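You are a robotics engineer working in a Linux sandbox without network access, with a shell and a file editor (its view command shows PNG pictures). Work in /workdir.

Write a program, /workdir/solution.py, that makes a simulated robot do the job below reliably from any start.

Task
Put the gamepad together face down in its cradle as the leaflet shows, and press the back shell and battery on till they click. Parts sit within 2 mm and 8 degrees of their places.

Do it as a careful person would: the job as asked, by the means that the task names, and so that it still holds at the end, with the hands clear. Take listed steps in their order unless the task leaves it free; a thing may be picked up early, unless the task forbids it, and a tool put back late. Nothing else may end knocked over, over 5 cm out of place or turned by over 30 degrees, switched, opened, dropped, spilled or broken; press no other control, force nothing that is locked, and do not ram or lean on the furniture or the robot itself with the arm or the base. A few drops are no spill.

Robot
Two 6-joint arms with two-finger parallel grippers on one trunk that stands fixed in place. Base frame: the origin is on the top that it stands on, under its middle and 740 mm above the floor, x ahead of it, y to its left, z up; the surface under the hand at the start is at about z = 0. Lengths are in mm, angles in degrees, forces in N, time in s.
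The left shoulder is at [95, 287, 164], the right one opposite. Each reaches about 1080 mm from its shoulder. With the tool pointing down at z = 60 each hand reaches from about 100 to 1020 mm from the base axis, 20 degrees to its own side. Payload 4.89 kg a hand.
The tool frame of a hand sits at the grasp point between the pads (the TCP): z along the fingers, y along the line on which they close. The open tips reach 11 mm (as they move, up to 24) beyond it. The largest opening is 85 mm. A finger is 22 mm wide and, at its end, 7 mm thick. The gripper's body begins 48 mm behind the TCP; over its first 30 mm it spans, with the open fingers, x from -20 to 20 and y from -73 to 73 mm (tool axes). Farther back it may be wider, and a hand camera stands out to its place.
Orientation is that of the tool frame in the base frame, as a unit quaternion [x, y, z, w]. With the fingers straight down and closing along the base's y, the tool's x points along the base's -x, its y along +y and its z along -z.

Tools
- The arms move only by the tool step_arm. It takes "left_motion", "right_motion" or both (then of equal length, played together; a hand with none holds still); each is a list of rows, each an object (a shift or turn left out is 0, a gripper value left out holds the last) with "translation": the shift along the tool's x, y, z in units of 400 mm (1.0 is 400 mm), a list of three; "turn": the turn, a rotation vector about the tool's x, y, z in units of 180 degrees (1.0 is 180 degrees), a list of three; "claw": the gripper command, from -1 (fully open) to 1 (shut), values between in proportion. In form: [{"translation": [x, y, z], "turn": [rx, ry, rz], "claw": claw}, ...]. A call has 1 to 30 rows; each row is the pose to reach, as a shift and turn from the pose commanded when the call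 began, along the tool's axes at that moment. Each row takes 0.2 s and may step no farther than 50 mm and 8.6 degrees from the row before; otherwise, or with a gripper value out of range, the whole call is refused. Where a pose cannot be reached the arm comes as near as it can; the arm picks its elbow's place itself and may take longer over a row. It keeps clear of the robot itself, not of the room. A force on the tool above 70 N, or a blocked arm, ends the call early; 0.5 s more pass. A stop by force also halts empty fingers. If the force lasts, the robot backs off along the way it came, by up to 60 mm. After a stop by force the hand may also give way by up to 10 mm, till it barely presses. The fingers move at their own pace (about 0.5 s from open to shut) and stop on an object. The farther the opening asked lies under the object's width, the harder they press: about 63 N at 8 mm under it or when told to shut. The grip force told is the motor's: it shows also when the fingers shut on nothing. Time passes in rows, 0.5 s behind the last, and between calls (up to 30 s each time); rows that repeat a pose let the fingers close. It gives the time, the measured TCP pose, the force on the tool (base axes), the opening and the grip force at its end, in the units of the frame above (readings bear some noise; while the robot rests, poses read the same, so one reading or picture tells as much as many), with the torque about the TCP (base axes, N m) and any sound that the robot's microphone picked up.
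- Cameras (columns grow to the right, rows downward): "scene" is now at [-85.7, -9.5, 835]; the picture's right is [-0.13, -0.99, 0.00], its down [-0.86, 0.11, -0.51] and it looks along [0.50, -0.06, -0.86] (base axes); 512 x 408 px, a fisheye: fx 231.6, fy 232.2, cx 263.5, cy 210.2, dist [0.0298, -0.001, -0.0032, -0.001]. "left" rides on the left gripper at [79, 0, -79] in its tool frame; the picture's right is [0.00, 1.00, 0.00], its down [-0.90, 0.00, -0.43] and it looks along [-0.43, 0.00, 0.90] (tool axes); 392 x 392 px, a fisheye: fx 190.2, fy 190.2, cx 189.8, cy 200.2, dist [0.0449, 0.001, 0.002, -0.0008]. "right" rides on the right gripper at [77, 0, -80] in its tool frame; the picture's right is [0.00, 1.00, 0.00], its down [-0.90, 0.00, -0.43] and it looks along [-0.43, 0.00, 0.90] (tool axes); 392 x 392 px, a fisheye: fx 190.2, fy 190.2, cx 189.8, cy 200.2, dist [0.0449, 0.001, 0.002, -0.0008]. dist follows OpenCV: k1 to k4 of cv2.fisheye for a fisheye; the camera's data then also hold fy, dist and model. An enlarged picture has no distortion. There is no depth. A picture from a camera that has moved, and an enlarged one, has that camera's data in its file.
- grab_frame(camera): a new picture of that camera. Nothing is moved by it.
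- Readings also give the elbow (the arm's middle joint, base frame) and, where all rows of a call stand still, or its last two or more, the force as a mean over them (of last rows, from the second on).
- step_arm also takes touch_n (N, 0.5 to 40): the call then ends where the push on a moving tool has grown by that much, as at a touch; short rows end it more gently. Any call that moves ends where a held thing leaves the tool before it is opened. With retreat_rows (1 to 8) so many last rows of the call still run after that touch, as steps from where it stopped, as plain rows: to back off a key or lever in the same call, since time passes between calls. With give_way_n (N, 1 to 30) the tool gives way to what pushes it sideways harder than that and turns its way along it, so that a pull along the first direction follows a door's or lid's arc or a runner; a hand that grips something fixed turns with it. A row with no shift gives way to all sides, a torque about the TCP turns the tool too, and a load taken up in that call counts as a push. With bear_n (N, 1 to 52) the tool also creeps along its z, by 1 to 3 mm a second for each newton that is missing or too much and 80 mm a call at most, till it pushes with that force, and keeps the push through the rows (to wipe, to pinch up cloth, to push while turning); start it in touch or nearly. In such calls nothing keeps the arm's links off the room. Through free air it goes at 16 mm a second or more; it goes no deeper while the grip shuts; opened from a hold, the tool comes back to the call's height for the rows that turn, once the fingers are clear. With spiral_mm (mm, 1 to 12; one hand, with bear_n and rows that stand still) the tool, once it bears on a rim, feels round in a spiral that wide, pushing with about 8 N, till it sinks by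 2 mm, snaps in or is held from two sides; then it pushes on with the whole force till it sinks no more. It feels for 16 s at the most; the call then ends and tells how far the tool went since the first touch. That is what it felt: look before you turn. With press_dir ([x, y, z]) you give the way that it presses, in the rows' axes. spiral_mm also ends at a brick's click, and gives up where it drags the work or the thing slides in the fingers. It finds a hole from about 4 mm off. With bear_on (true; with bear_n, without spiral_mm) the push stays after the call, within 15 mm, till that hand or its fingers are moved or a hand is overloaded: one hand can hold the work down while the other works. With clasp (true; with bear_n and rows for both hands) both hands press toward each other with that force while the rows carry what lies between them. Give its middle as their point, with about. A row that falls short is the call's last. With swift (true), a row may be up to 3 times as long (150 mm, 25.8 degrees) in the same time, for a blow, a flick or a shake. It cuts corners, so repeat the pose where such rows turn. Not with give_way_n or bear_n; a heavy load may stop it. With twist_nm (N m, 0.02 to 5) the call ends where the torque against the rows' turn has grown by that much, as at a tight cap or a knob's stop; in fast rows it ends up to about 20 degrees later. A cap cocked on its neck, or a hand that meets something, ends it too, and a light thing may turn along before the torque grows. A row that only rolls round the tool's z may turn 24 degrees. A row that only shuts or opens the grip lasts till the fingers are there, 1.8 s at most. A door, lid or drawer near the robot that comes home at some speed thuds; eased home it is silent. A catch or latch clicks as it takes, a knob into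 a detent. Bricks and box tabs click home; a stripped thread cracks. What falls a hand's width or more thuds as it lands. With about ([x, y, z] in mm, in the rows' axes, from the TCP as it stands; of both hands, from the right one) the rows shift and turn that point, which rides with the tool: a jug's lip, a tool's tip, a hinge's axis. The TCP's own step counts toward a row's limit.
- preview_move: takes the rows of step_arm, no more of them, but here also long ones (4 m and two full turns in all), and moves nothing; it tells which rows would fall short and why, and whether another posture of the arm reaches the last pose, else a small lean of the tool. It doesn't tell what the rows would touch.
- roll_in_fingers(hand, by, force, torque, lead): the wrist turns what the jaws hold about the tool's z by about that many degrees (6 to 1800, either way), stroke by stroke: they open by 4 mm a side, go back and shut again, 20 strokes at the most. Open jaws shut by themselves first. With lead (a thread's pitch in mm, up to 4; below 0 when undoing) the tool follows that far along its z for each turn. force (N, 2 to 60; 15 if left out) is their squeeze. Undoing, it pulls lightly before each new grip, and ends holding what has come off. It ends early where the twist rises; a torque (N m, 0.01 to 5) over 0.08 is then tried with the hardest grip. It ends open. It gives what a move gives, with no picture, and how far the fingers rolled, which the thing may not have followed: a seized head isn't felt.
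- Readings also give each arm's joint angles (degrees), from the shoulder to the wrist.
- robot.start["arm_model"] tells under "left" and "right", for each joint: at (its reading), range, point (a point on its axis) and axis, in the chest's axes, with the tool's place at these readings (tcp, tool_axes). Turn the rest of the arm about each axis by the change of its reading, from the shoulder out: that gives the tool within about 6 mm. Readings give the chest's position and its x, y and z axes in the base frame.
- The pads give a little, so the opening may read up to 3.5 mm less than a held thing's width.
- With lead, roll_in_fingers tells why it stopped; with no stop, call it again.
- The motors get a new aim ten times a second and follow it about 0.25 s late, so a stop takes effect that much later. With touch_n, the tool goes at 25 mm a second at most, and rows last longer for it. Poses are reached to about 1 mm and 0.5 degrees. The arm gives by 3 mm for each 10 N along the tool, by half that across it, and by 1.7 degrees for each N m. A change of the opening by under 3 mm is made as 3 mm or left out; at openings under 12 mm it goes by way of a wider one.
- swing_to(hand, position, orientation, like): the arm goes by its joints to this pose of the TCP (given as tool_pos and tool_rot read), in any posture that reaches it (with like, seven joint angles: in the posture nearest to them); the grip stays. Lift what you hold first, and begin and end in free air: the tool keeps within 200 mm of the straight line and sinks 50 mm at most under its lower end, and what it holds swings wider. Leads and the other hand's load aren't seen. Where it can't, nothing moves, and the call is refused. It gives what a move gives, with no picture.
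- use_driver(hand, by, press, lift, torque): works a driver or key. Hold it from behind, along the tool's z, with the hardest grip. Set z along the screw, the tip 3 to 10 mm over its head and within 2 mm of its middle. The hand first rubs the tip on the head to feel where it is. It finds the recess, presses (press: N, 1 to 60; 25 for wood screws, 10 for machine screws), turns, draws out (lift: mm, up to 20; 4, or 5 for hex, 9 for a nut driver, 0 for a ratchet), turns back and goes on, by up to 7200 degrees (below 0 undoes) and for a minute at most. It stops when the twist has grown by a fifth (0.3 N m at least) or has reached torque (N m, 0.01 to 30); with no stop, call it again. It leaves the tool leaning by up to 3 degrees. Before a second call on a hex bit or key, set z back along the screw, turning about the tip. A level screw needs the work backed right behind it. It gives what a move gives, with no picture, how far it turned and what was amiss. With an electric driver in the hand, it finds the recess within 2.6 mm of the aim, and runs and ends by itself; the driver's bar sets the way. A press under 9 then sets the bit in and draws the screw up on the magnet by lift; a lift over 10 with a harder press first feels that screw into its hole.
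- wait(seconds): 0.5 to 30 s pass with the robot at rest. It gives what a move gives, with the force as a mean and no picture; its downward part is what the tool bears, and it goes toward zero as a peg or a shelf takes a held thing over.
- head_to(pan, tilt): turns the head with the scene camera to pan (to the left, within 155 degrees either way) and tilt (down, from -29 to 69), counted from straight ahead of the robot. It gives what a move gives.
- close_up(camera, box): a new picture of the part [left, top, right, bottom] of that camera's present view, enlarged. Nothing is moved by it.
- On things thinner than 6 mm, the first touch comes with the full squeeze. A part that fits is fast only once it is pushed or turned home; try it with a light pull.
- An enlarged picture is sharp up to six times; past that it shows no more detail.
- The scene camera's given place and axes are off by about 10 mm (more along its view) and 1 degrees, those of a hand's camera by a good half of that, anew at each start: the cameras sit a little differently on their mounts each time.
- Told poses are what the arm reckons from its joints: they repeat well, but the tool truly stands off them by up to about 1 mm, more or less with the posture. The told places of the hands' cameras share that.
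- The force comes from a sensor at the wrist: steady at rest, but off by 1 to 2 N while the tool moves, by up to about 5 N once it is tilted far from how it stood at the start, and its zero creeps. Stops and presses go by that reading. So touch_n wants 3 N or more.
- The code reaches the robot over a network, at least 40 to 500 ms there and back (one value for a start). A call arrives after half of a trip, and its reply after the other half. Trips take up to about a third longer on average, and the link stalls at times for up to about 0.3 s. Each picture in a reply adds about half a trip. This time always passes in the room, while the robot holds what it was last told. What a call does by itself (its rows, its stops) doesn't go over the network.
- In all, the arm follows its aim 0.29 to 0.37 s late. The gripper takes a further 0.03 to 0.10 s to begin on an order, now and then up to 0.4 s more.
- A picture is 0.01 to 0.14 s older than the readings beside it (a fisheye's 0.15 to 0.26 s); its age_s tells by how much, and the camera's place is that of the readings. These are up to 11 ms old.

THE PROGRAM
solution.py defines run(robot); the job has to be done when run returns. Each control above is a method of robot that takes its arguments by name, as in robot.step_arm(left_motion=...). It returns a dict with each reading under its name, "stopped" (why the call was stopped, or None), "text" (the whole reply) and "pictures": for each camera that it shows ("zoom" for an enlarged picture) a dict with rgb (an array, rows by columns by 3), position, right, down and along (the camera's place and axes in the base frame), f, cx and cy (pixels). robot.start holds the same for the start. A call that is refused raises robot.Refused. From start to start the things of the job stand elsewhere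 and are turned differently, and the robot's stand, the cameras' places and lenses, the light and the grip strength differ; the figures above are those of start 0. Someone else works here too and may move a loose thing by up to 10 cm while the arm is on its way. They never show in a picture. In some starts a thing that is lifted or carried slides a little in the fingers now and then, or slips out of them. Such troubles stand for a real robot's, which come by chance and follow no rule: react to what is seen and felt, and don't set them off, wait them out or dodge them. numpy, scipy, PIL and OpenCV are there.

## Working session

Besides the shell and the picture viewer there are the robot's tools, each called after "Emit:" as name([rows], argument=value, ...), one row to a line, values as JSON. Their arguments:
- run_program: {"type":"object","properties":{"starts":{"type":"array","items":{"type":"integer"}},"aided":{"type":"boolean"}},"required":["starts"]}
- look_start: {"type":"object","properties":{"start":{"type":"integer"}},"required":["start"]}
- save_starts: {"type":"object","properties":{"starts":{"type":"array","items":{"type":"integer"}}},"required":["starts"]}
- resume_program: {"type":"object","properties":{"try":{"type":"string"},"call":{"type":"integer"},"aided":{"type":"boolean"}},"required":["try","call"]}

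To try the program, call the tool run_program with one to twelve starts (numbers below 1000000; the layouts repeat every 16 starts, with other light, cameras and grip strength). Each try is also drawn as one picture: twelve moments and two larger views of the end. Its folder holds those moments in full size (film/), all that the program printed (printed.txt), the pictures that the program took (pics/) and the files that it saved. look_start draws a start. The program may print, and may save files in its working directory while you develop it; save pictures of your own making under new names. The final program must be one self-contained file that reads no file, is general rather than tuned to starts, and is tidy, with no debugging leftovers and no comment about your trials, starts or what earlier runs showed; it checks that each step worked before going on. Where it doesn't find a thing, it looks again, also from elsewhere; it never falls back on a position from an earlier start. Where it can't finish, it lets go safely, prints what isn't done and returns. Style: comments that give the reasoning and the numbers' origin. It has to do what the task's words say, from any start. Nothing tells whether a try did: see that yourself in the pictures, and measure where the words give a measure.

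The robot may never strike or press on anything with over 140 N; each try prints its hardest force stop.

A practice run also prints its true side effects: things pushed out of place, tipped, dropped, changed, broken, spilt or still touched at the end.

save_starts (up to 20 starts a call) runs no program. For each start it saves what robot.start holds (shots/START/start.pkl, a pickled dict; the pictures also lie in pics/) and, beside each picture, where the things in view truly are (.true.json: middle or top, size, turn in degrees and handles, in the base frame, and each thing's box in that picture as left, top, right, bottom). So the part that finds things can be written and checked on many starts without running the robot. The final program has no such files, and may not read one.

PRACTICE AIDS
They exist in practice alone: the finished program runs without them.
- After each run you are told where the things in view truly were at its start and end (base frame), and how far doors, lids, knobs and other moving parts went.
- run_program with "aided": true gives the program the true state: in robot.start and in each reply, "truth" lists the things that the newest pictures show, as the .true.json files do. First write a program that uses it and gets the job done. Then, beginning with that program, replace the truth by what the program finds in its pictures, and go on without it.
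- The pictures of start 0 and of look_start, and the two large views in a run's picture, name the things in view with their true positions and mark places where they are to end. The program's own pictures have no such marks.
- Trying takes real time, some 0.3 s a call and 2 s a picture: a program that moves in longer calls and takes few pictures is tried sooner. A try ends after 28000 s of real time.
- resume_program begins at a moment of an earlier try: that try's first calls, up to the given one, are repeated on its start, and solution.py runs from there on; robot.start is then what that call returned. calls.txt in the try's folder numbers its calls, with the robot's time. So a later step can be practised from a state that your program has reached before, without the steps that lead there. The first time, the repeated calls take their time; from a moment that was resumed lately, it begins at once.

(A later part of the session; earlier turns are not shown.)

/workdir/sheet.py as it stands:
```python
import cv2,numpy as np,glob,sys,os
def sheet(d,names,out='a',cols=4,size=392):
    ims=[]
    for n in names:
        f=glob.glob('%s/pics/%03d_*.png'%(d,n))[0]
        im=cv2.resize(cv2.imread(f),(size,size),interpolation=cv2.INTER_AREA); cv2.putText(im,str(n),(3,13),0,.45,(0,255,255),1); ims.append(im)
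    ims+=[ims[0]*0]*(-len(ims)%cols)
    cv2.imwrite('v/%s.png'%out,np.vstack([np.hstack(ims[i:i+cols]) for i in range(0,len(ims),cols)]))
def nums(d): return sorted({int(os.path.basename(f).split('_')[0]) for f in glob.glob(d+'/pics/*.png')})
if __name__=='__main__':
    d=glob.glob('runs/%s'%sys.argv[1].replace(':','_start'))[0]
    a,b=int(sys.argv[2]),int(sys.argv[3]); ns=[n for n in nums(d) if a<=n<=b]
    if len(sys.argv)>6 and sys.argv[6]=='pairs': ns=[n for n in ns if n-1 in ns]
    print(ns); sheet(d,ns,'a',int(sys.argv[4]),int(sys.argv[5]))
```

View /workdir/v/in0.png

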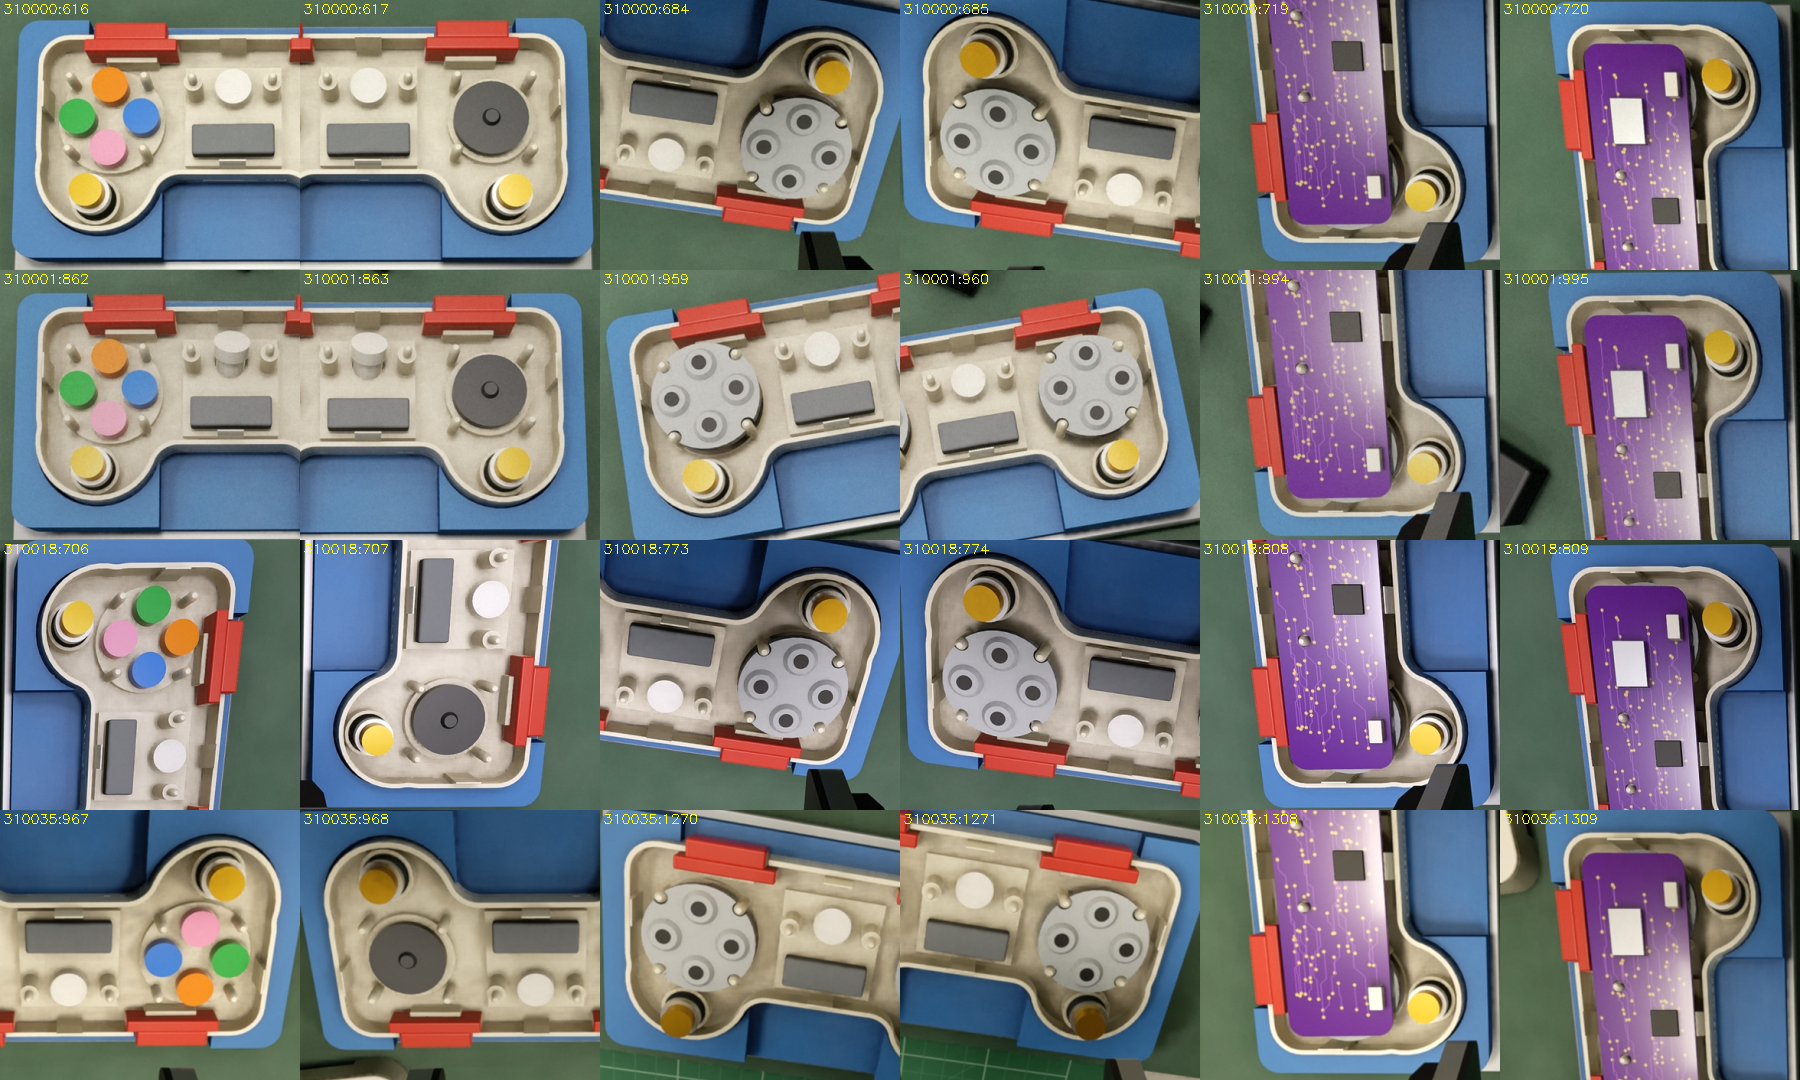

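View /workdir/v/in1.png

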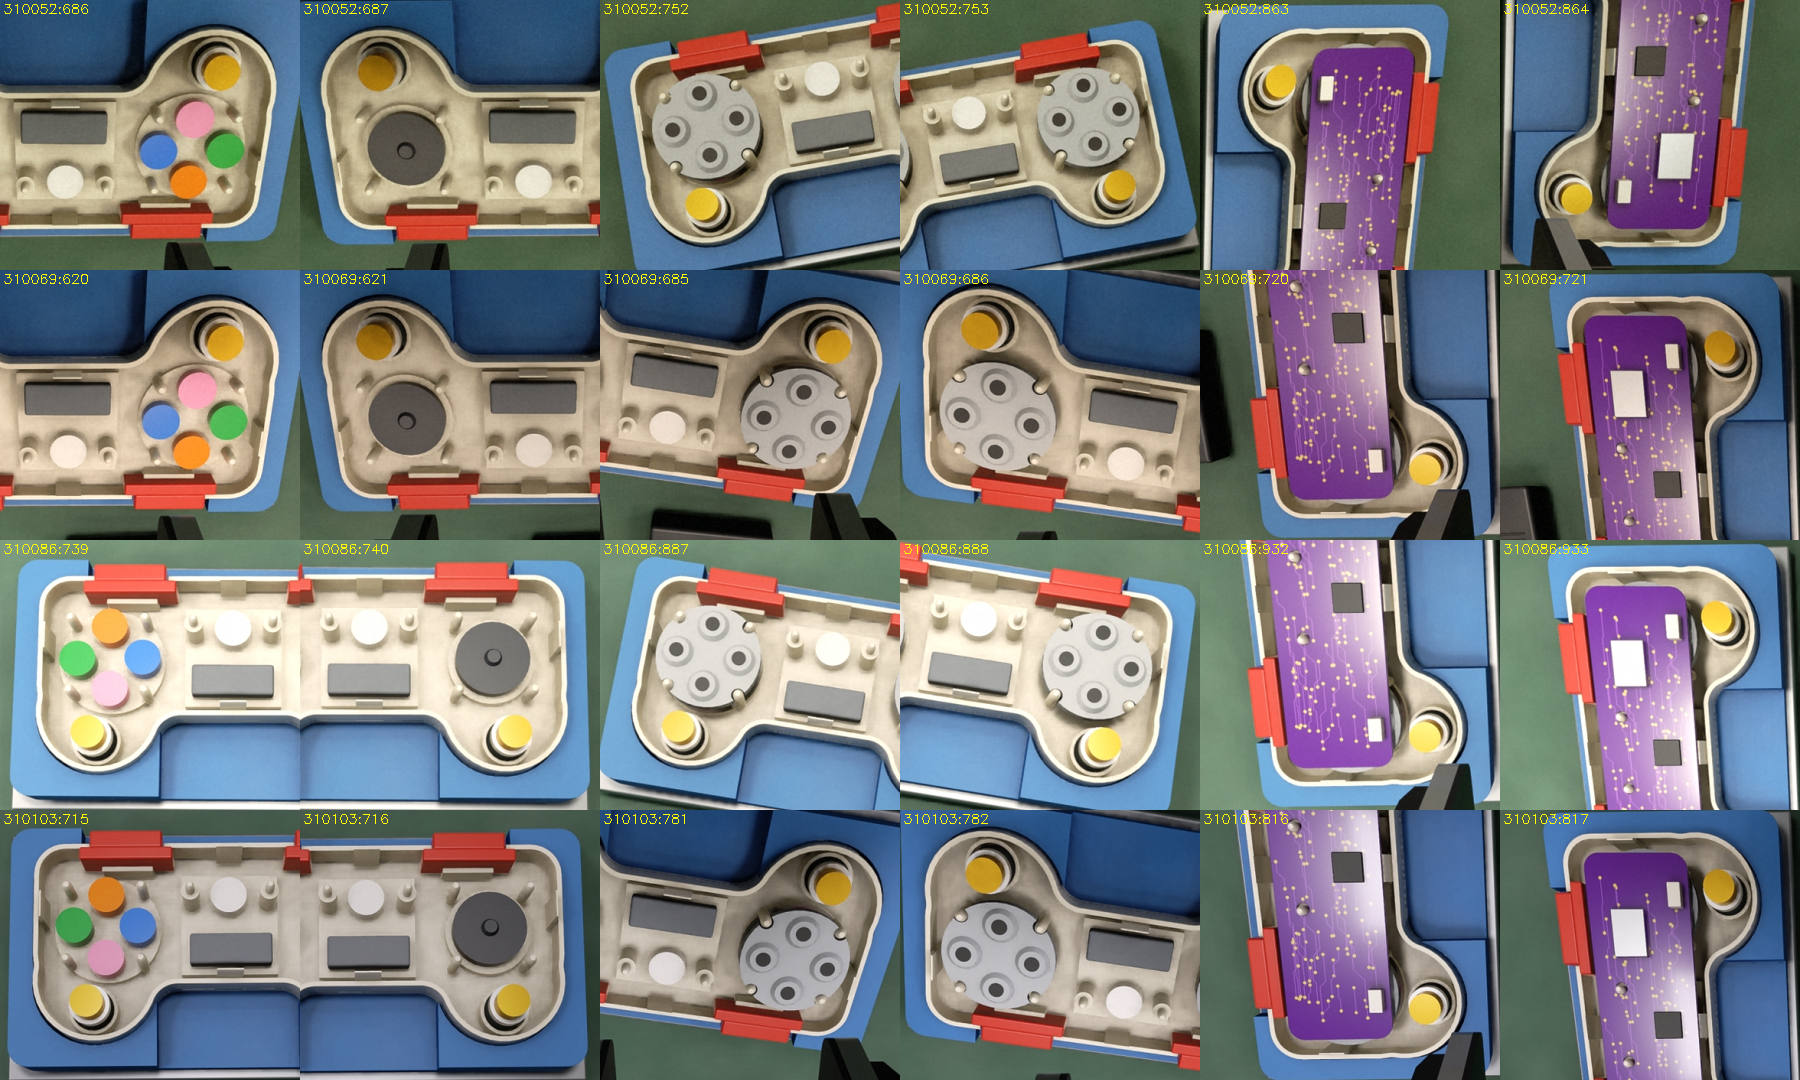

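View /workdir/v/in2.png

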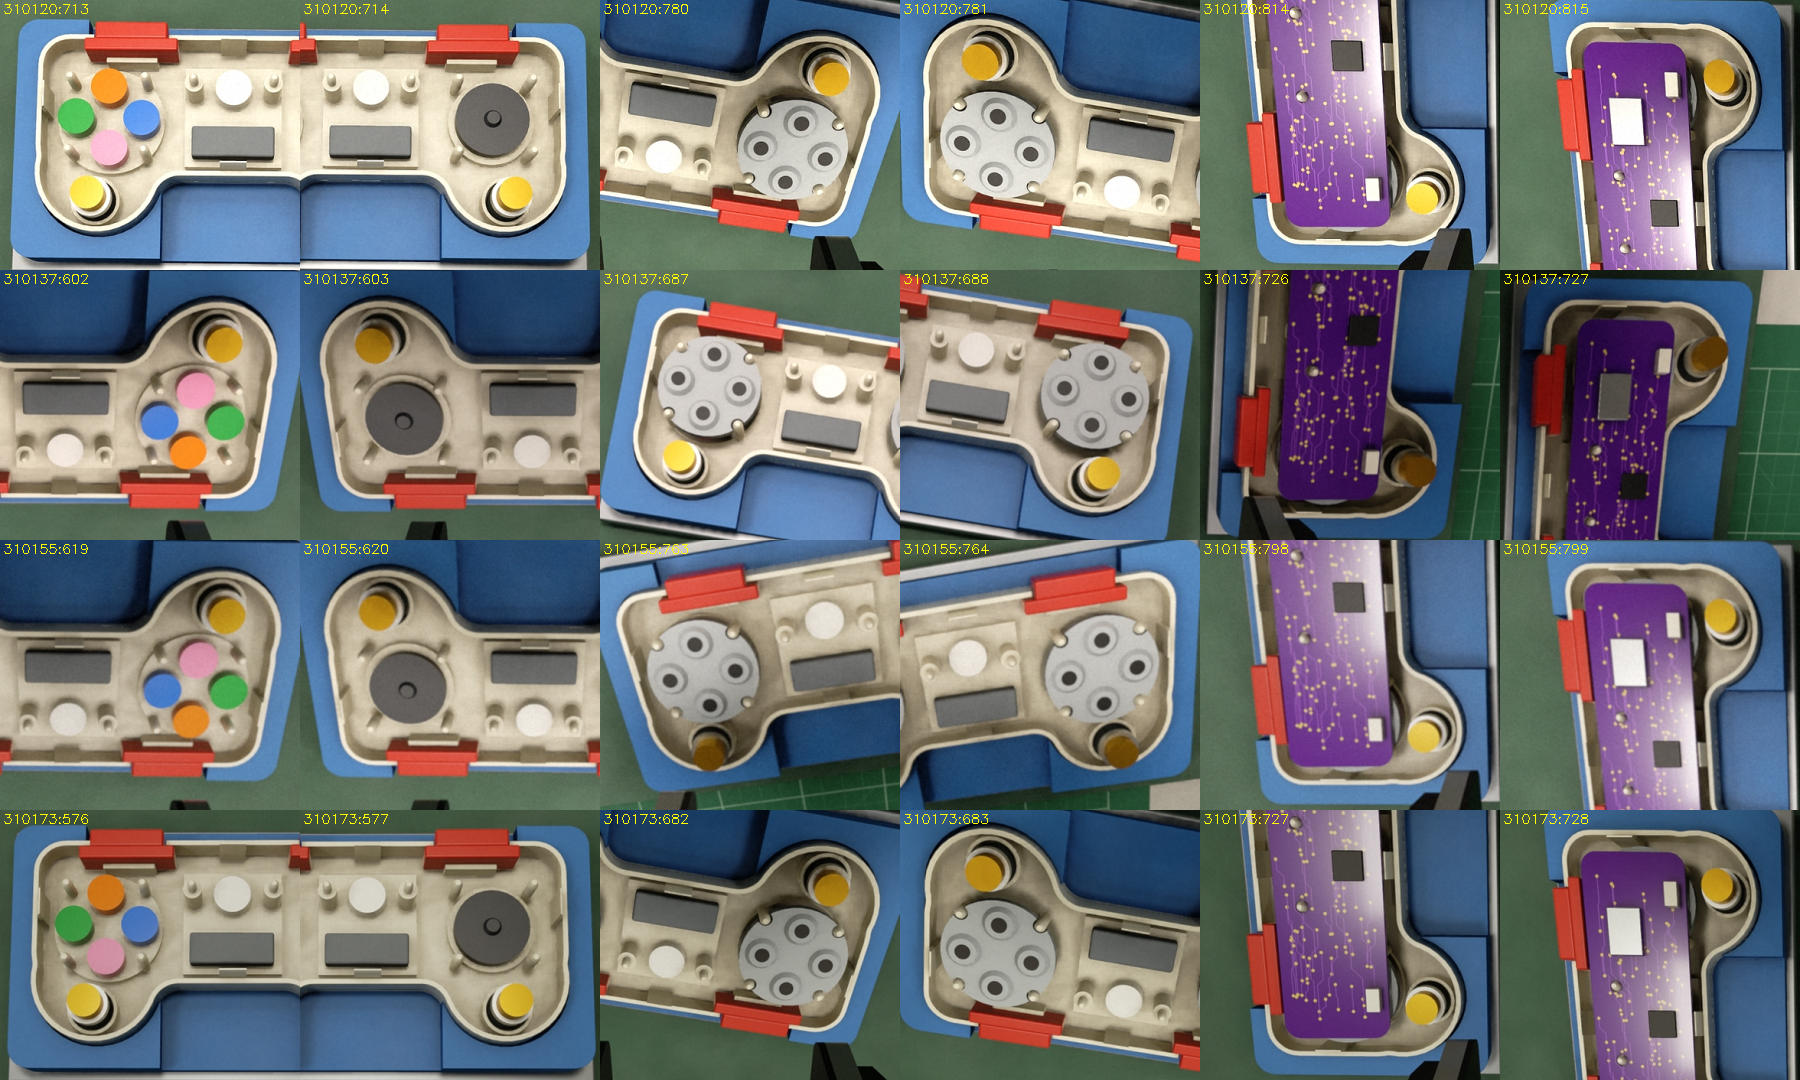

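```bash
cd /workdir && python3 - <<'E'
import sys; sys.path.insert(0,'.')
from sheet import sheet,nums
d='runs/098_start310173'
ns=[n for n in nums(d) if 578<=n<=681]; print(ns)
sheet(d,ns[:30],'a',6,300)
d='runs/098_start310035'
ns=[n for n in nums(d) if 969<=n<=1265]; print(len(ns),ns)
sheet(d,ns[::2][:54],'b',9,200)
E
sed -n 572,680p runs/098_start310173/calls.txt | awk '{printf "%s:%s:%s ",$1,$2,$4}'
```

```text
[580, 584, 588, 591, 595, 598, 602, 609, 610, 618, 619, 622, 627, 630, 633, 636, 639, 643, 651, 654, 657, 662, 669, 670, 678, 679]
50 [971, 974, 977, 981, 984, 987, 990, 993, 996, 999, 1003, 1006, 1009, 1015, 1051, 1054, 1057, 1064, 1068, 1071, 1076, 1079, 1082, 1086, 1089, 1092, 1095, 1098, 1102, 1111, 1112, 1120, 1121, 1206, 1209, 1212, 1215, 1219, 1222, 1226, 1229, 1232, 1235, 1238, 1241, 1245, 1252, 1253, 1261, 1262]
572:913.4:step_arm 573:913.6:close_up 574:914.0:preview_move 575:917.1:step_arm 576:917.3:close_up 577:920.9:preview_move 578:923.2:step_arm 579:923.4:close_up 580:923.7:preview_move 581:925.8:step_arm 582:926.0:close_up 583:926.3:preview_move 584:929.4:step_arm 585:929.6:close_up 586:932.8:preview_move 587:935.5:step_arm 588:936.5:swing_to 589:936.7:close_up 590:941.3:step_arm 591:942.9:step_arm 592:944.2:step_arm 593:945.6:step_arm 594:947.7:step_arm 595:947.9:preview_move 596:950.0:step_arm 597:950.2:close_up 598:950.5:preview_move 599:952.5:step_arm 600:952.6:close_up 601:953.0:preview_move 602:955.2:step_arm 603:955.5:close_up 604:959.4:preview_move 605:961.6:step_arm 606:962.7:swing_to 607:962.9:close_up 608:967.2:step_arm 609:968.9:step_arm 610:971.2:step_arm 611:971.4:preview_move 612:975.5:step_arm 613:976.6:swing_to 614:976.8:close_up 615:977.1:close_up 616:978.5:step_arm 617:980.2:step_arm 618:981.3:swing_to 619:982.9:step_arm 620:984.8:step_arm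 621:986.1:step_arm 622:988.4:step_arm 623:988.6:close_up 624:988.9:close_up 625:989.9:preview_move 626:991.8:step_arm 627:992.0:close_up 628:992.2:close_up 629:995.5:preview_move 630:998.8:step_arm 631:999.0:close_up 632:999.3:preview_move 633:1001.6:step_arm 634:1001.8:close_up 635:1002.1:preview_move 636:1004.4:step_arm 637:1004.6:close_up 638:1008.4:preview_move 639:1012.1:step_arm 640:1013.2:swing_to 641:1013.4:close_up 642:1018.2:step_arm 643:1019.7:step_arm 644:1022.0:step_arm 645:1022.2:preview_move 646:1024.9:step_arm 647:1026.0:swing_to 648:1026.2:close_up 649:1026.4:close_up 650:1028.0:step_arm 651:1030.1:step_arm 652:1031.2:swing_to 653:1032.7:step_arm 654:1034.7:step_arm 655:1036.2:step_arm 656:1037.7:step_arm 657:1038.8:swing_to 658:1040.3:step_arm 659:1042.0:step_arm 660:1043.5:step_arm 661:1045.0:step_arm 662:1046.0:swing_to 663:1047.5:step_arm 664:1050.6:step_arm 665:1052.1:step_arm 666:1054.3:step_arm 667:1054.6:close_up 668:1054.9:close_up 669:1055.6:preview_move 670:1057.7:step_arm 671:1057.8:close_up 672:1058.1:close_up 673:1061.9:preview_move 674:1065.2:step_arm 675:1065.4:close_up 676:1065.7:preview_move 677:1068.0:step_arm 678:1068.2:close_up 679:1068.5:preview_move 680:1071.0:step_arm 
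```

View /workdir/v/a.png

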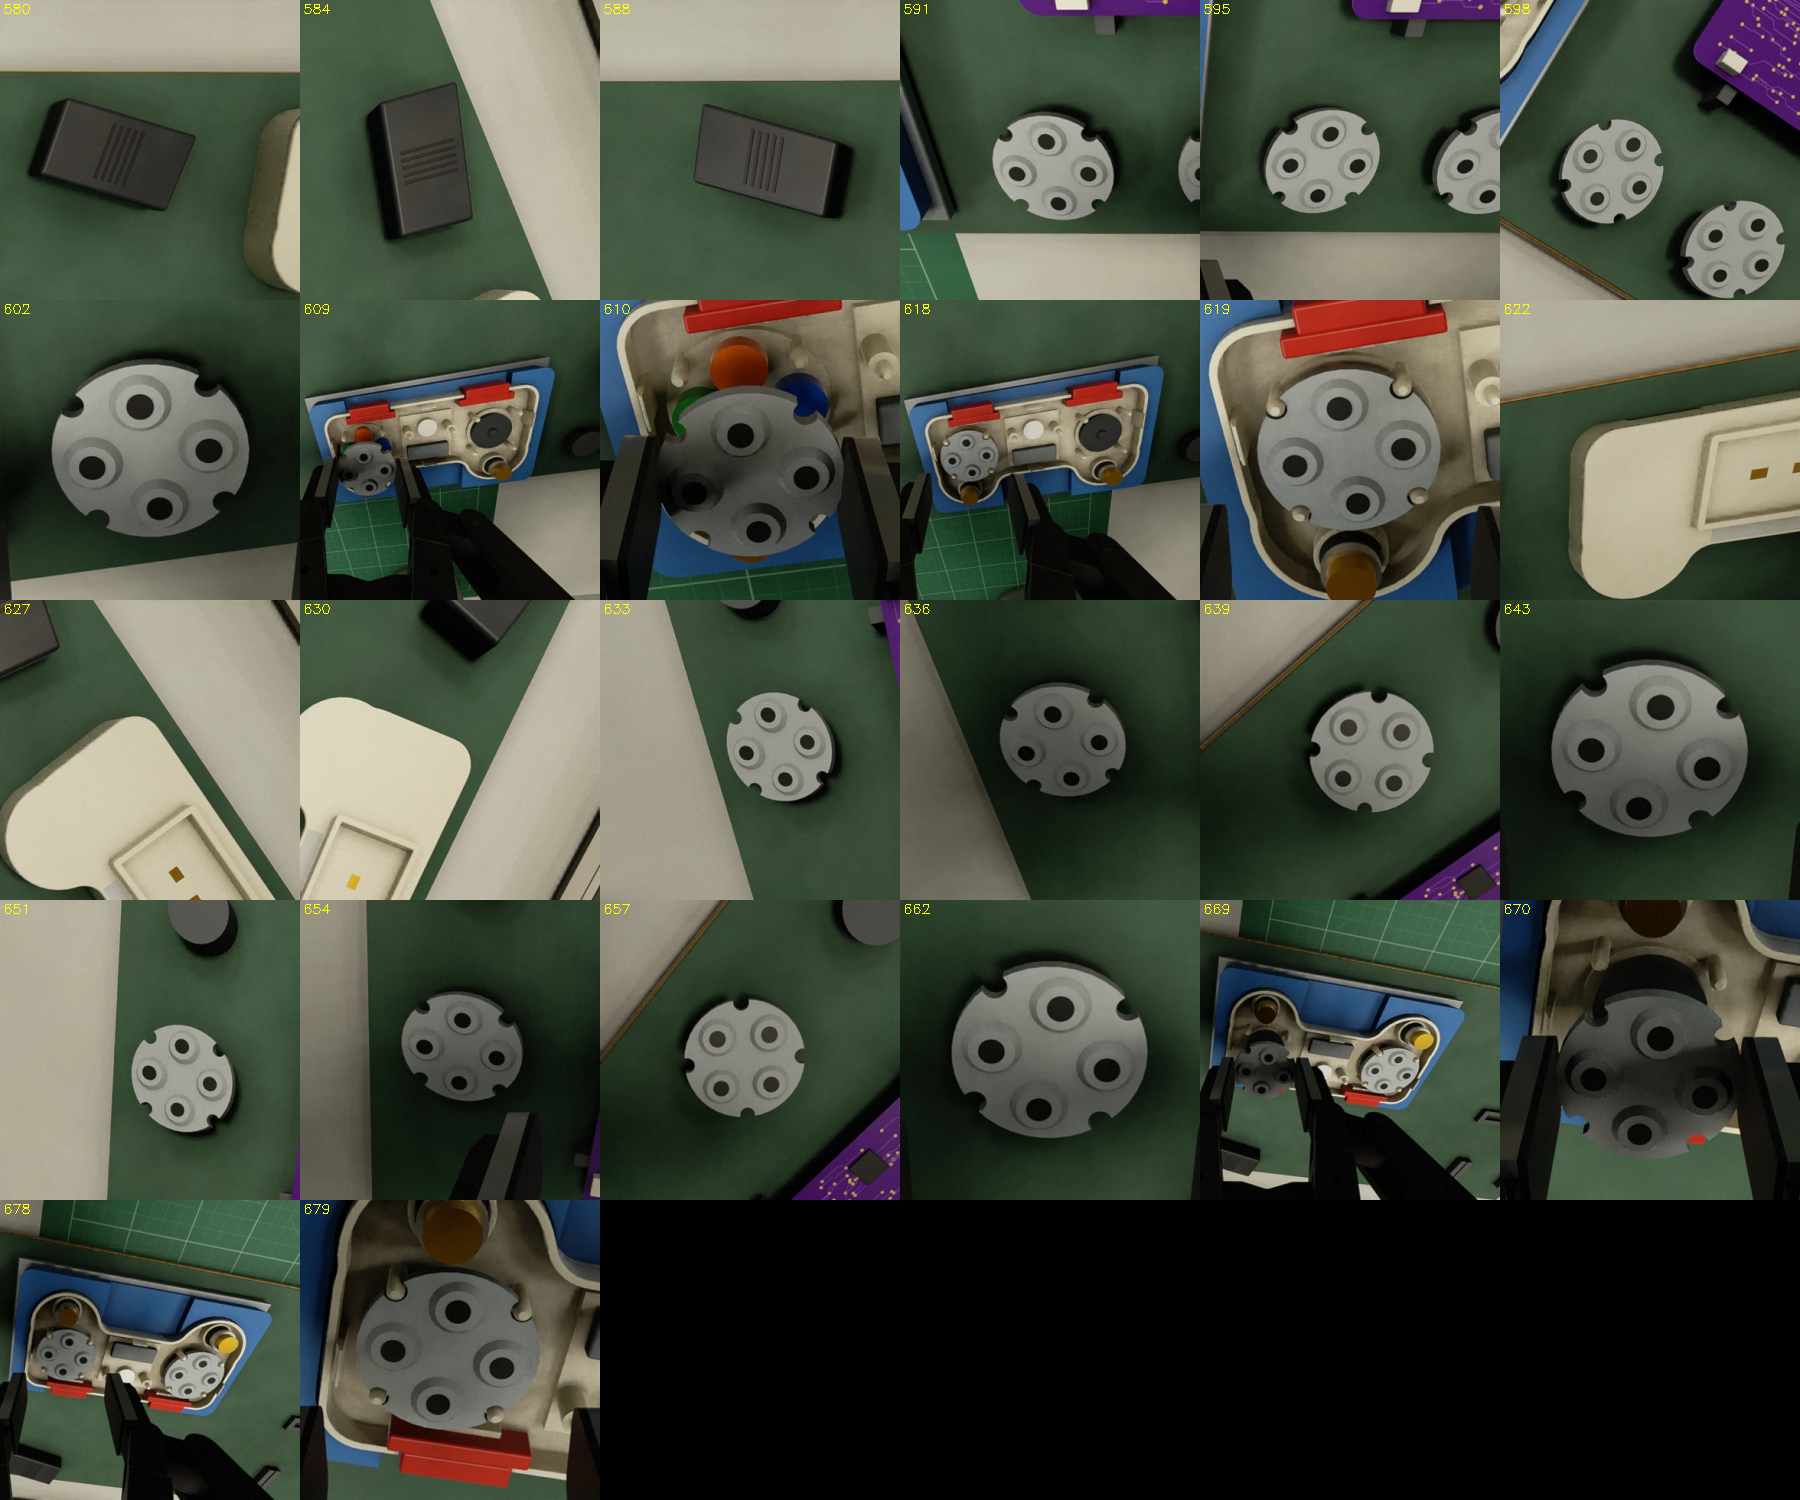

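View /workdir/v/b.png

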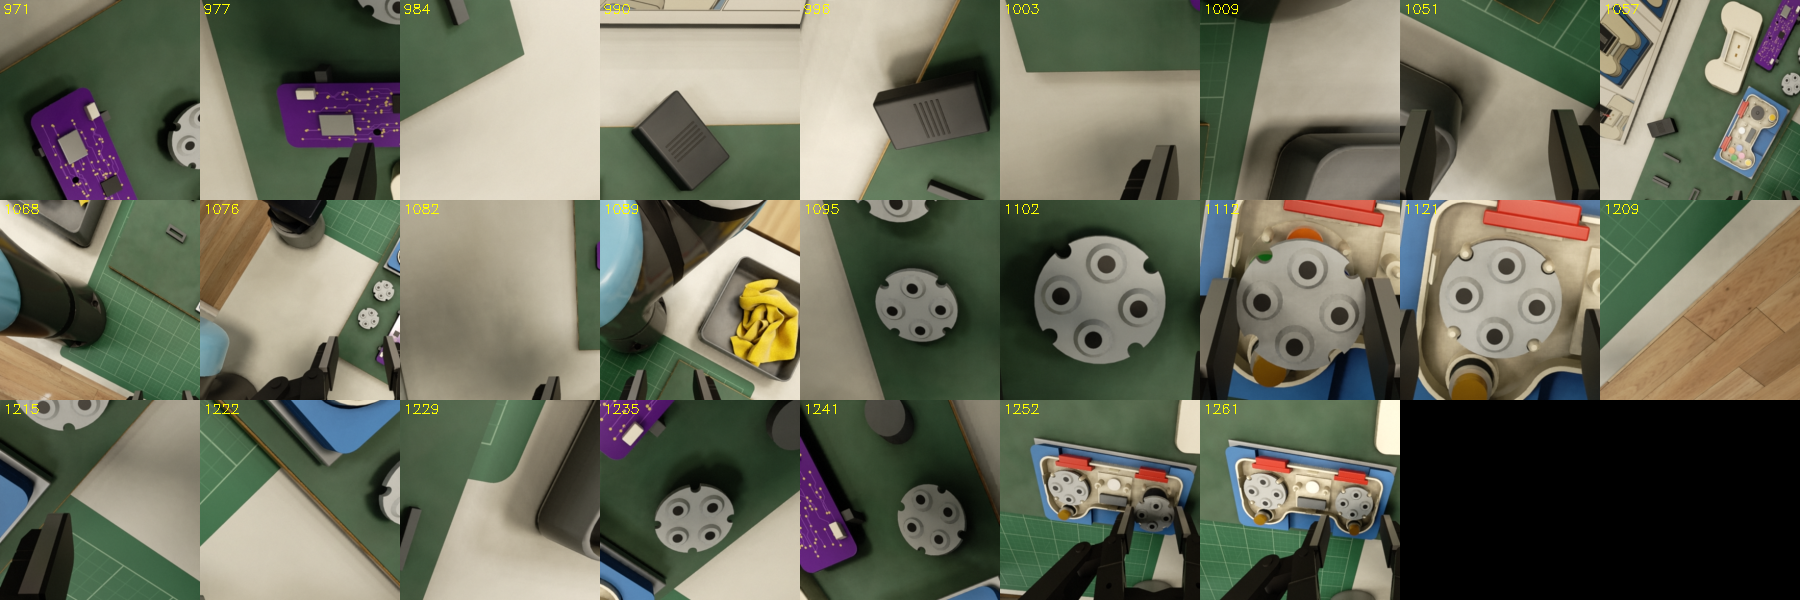

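```bash
cd /workdir && sed -n 250,330p src/g_work.py
```

```text
        for x, y, turn in search:
            tried = nudged(seated, apply(seated @ self.held.T, kind.solid.middle), np.r_[x, y, 0, 0, 0, turn])
            # Where the fingers have room, the part is put right down on its seat.
            height = self.lower(tried, start, lift if lift > 0.3 else -1.0, touch)
            if height <= guided:
                return height - lift
            # A little more force lets the slope at a hole's mouth take the part in.
            start, touch = height + 2, TOUCH_N + 2
            arm.move(shifted(arm.aim, 2 * Z))
        return None

    def release_height(self, seated):
        """How far over its seat the part has to be let go for the fingers to have room."""
        terrain = self.ground(self.held.kind, seated[:3, 3])
        for margin in (0.5, 0.0):
            lift = lifts(terrain.widened(margin), seated[None], self.held.width)[0]
            if lift < self.held.kind.drop + 1 - 2 * margin:
                return lift
        raise Failed('as the %s sits in the fingers, they have no room at its seat' % self.held.kind.name)

    def put_in(self, seat, put):
        """Carries the held part over its seat, feels it in and lets go."""
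        arm, kind = self.arm, self.held.kind
        # From this height the camera sees the seat under the part.
        hover = max(24.0, kind.entry + 20) + (0 if kind.small else 10)
        if kind is CROSS:
            self.see_arms()
        seated = kind.nearest(self.bench.shell @ seat, put @ self.held.T) @ inv(self.held.T)
        self.carry(shifted(seated, max(hover, self.release_height(seated)) * Z))
        taken = self.held.T
        seated = self.see_both(seat)
        # Making up for more would lean the hand into the room that the grip was chosen for.
        if turn_between(taken, self.held.T) > 14:
            raise Failed('the %s has slid too far in the fingers' % kind.name)
        for search in SEARCHES:
            spare = self.feel_in(seated, search)
            if spare is not None:
                if spare < -0.6:
                    arm.move(shifted(arm.aim, -spare * Z))
                self.let_go(RELEASE_GAPE, 30 * Z)
                return
            arm.move(shifted(seated, hover * Z), step=8)
            arm.anchor()
            seated = self.see_both(seat, True)
        raise Failed('the %s does not go in' % kind.name)

    def let_go(self, gape, away):
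        """Opens the fingers so much wider than the part and draws them off, slowly at first."""
        arm = self.arm
        arm.play([arm.aim] * 2, self.held.width + gape)
        self.left_at = arm.pose @ self.held.T
        self.last_seen = apply(self.left_at, self.held.kind.solid.middle)
        self.held = None
        clear = shifted(arm.aim, away * 0.4)
        arm.follow(straight(arm.aim, clear, 4) + straight(clear, shifted(arm.aim, away), 10))

    # Checking and pressing home

    def see_in_seat(self, kind, seat):
        """Looks at the part that was just put in, and tells how it is off its seat."""
        arm, bench, solid = self.arm, self.bench, kind.solid
        corners = apply(bench.shell @ seat, solid.corners)
        pictures = [arm.zoom(apply(bench.shell, FACE.solid.corners), 12), arm.zoom(corners, 12)]
        keep('seat', self, pictures, kind, seat)
        if kind not in (FACE, BACK):
            self.see_gamepad(pictures, [(solid, bench.shell @ seat)])
        return self.off_seat(pictures[1:], kind, seat)

    def off_seat(self, pictures, kind, seat):
        """The part's pose in its seat's frame, or None if it does not show there."""
        bench, solid = self.bench, kind.solid
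        place = bench.shell @ seat
        others = [(other, T) for other, T in bench.gamepad() if other is not solid] + [(CRADLE, bench.cradle)]
        # In its seat a part is held sideways, so what the picture shows as a shift is mostly height.
        ways = doubt((0.3, 0.3, 2.0), 2.0)
        fit = refit(pictures, solid, place, ways, others)
        # One that has stuck on the way stands 2 to 10 mm higher, maybe with one side up.
        tilts = [np.zeros(3)] + [bearing(azimuth, 90) * RIM_TILT / solid.radius for azimuth in range(0, 360, 60)]
        guesses = [turned(shifted(place, 5 * Z), apply(place, solid.middle), tilt) for tilt in tilts]
        rough = search_pose(pictures, solid, guesses, grid_of(1, 1, range(-3, 6)), 1.0, others)
        raised = max((refit(pictures, solid, guess.T, 2 * ways, others) for guess in rough[:2]),
```

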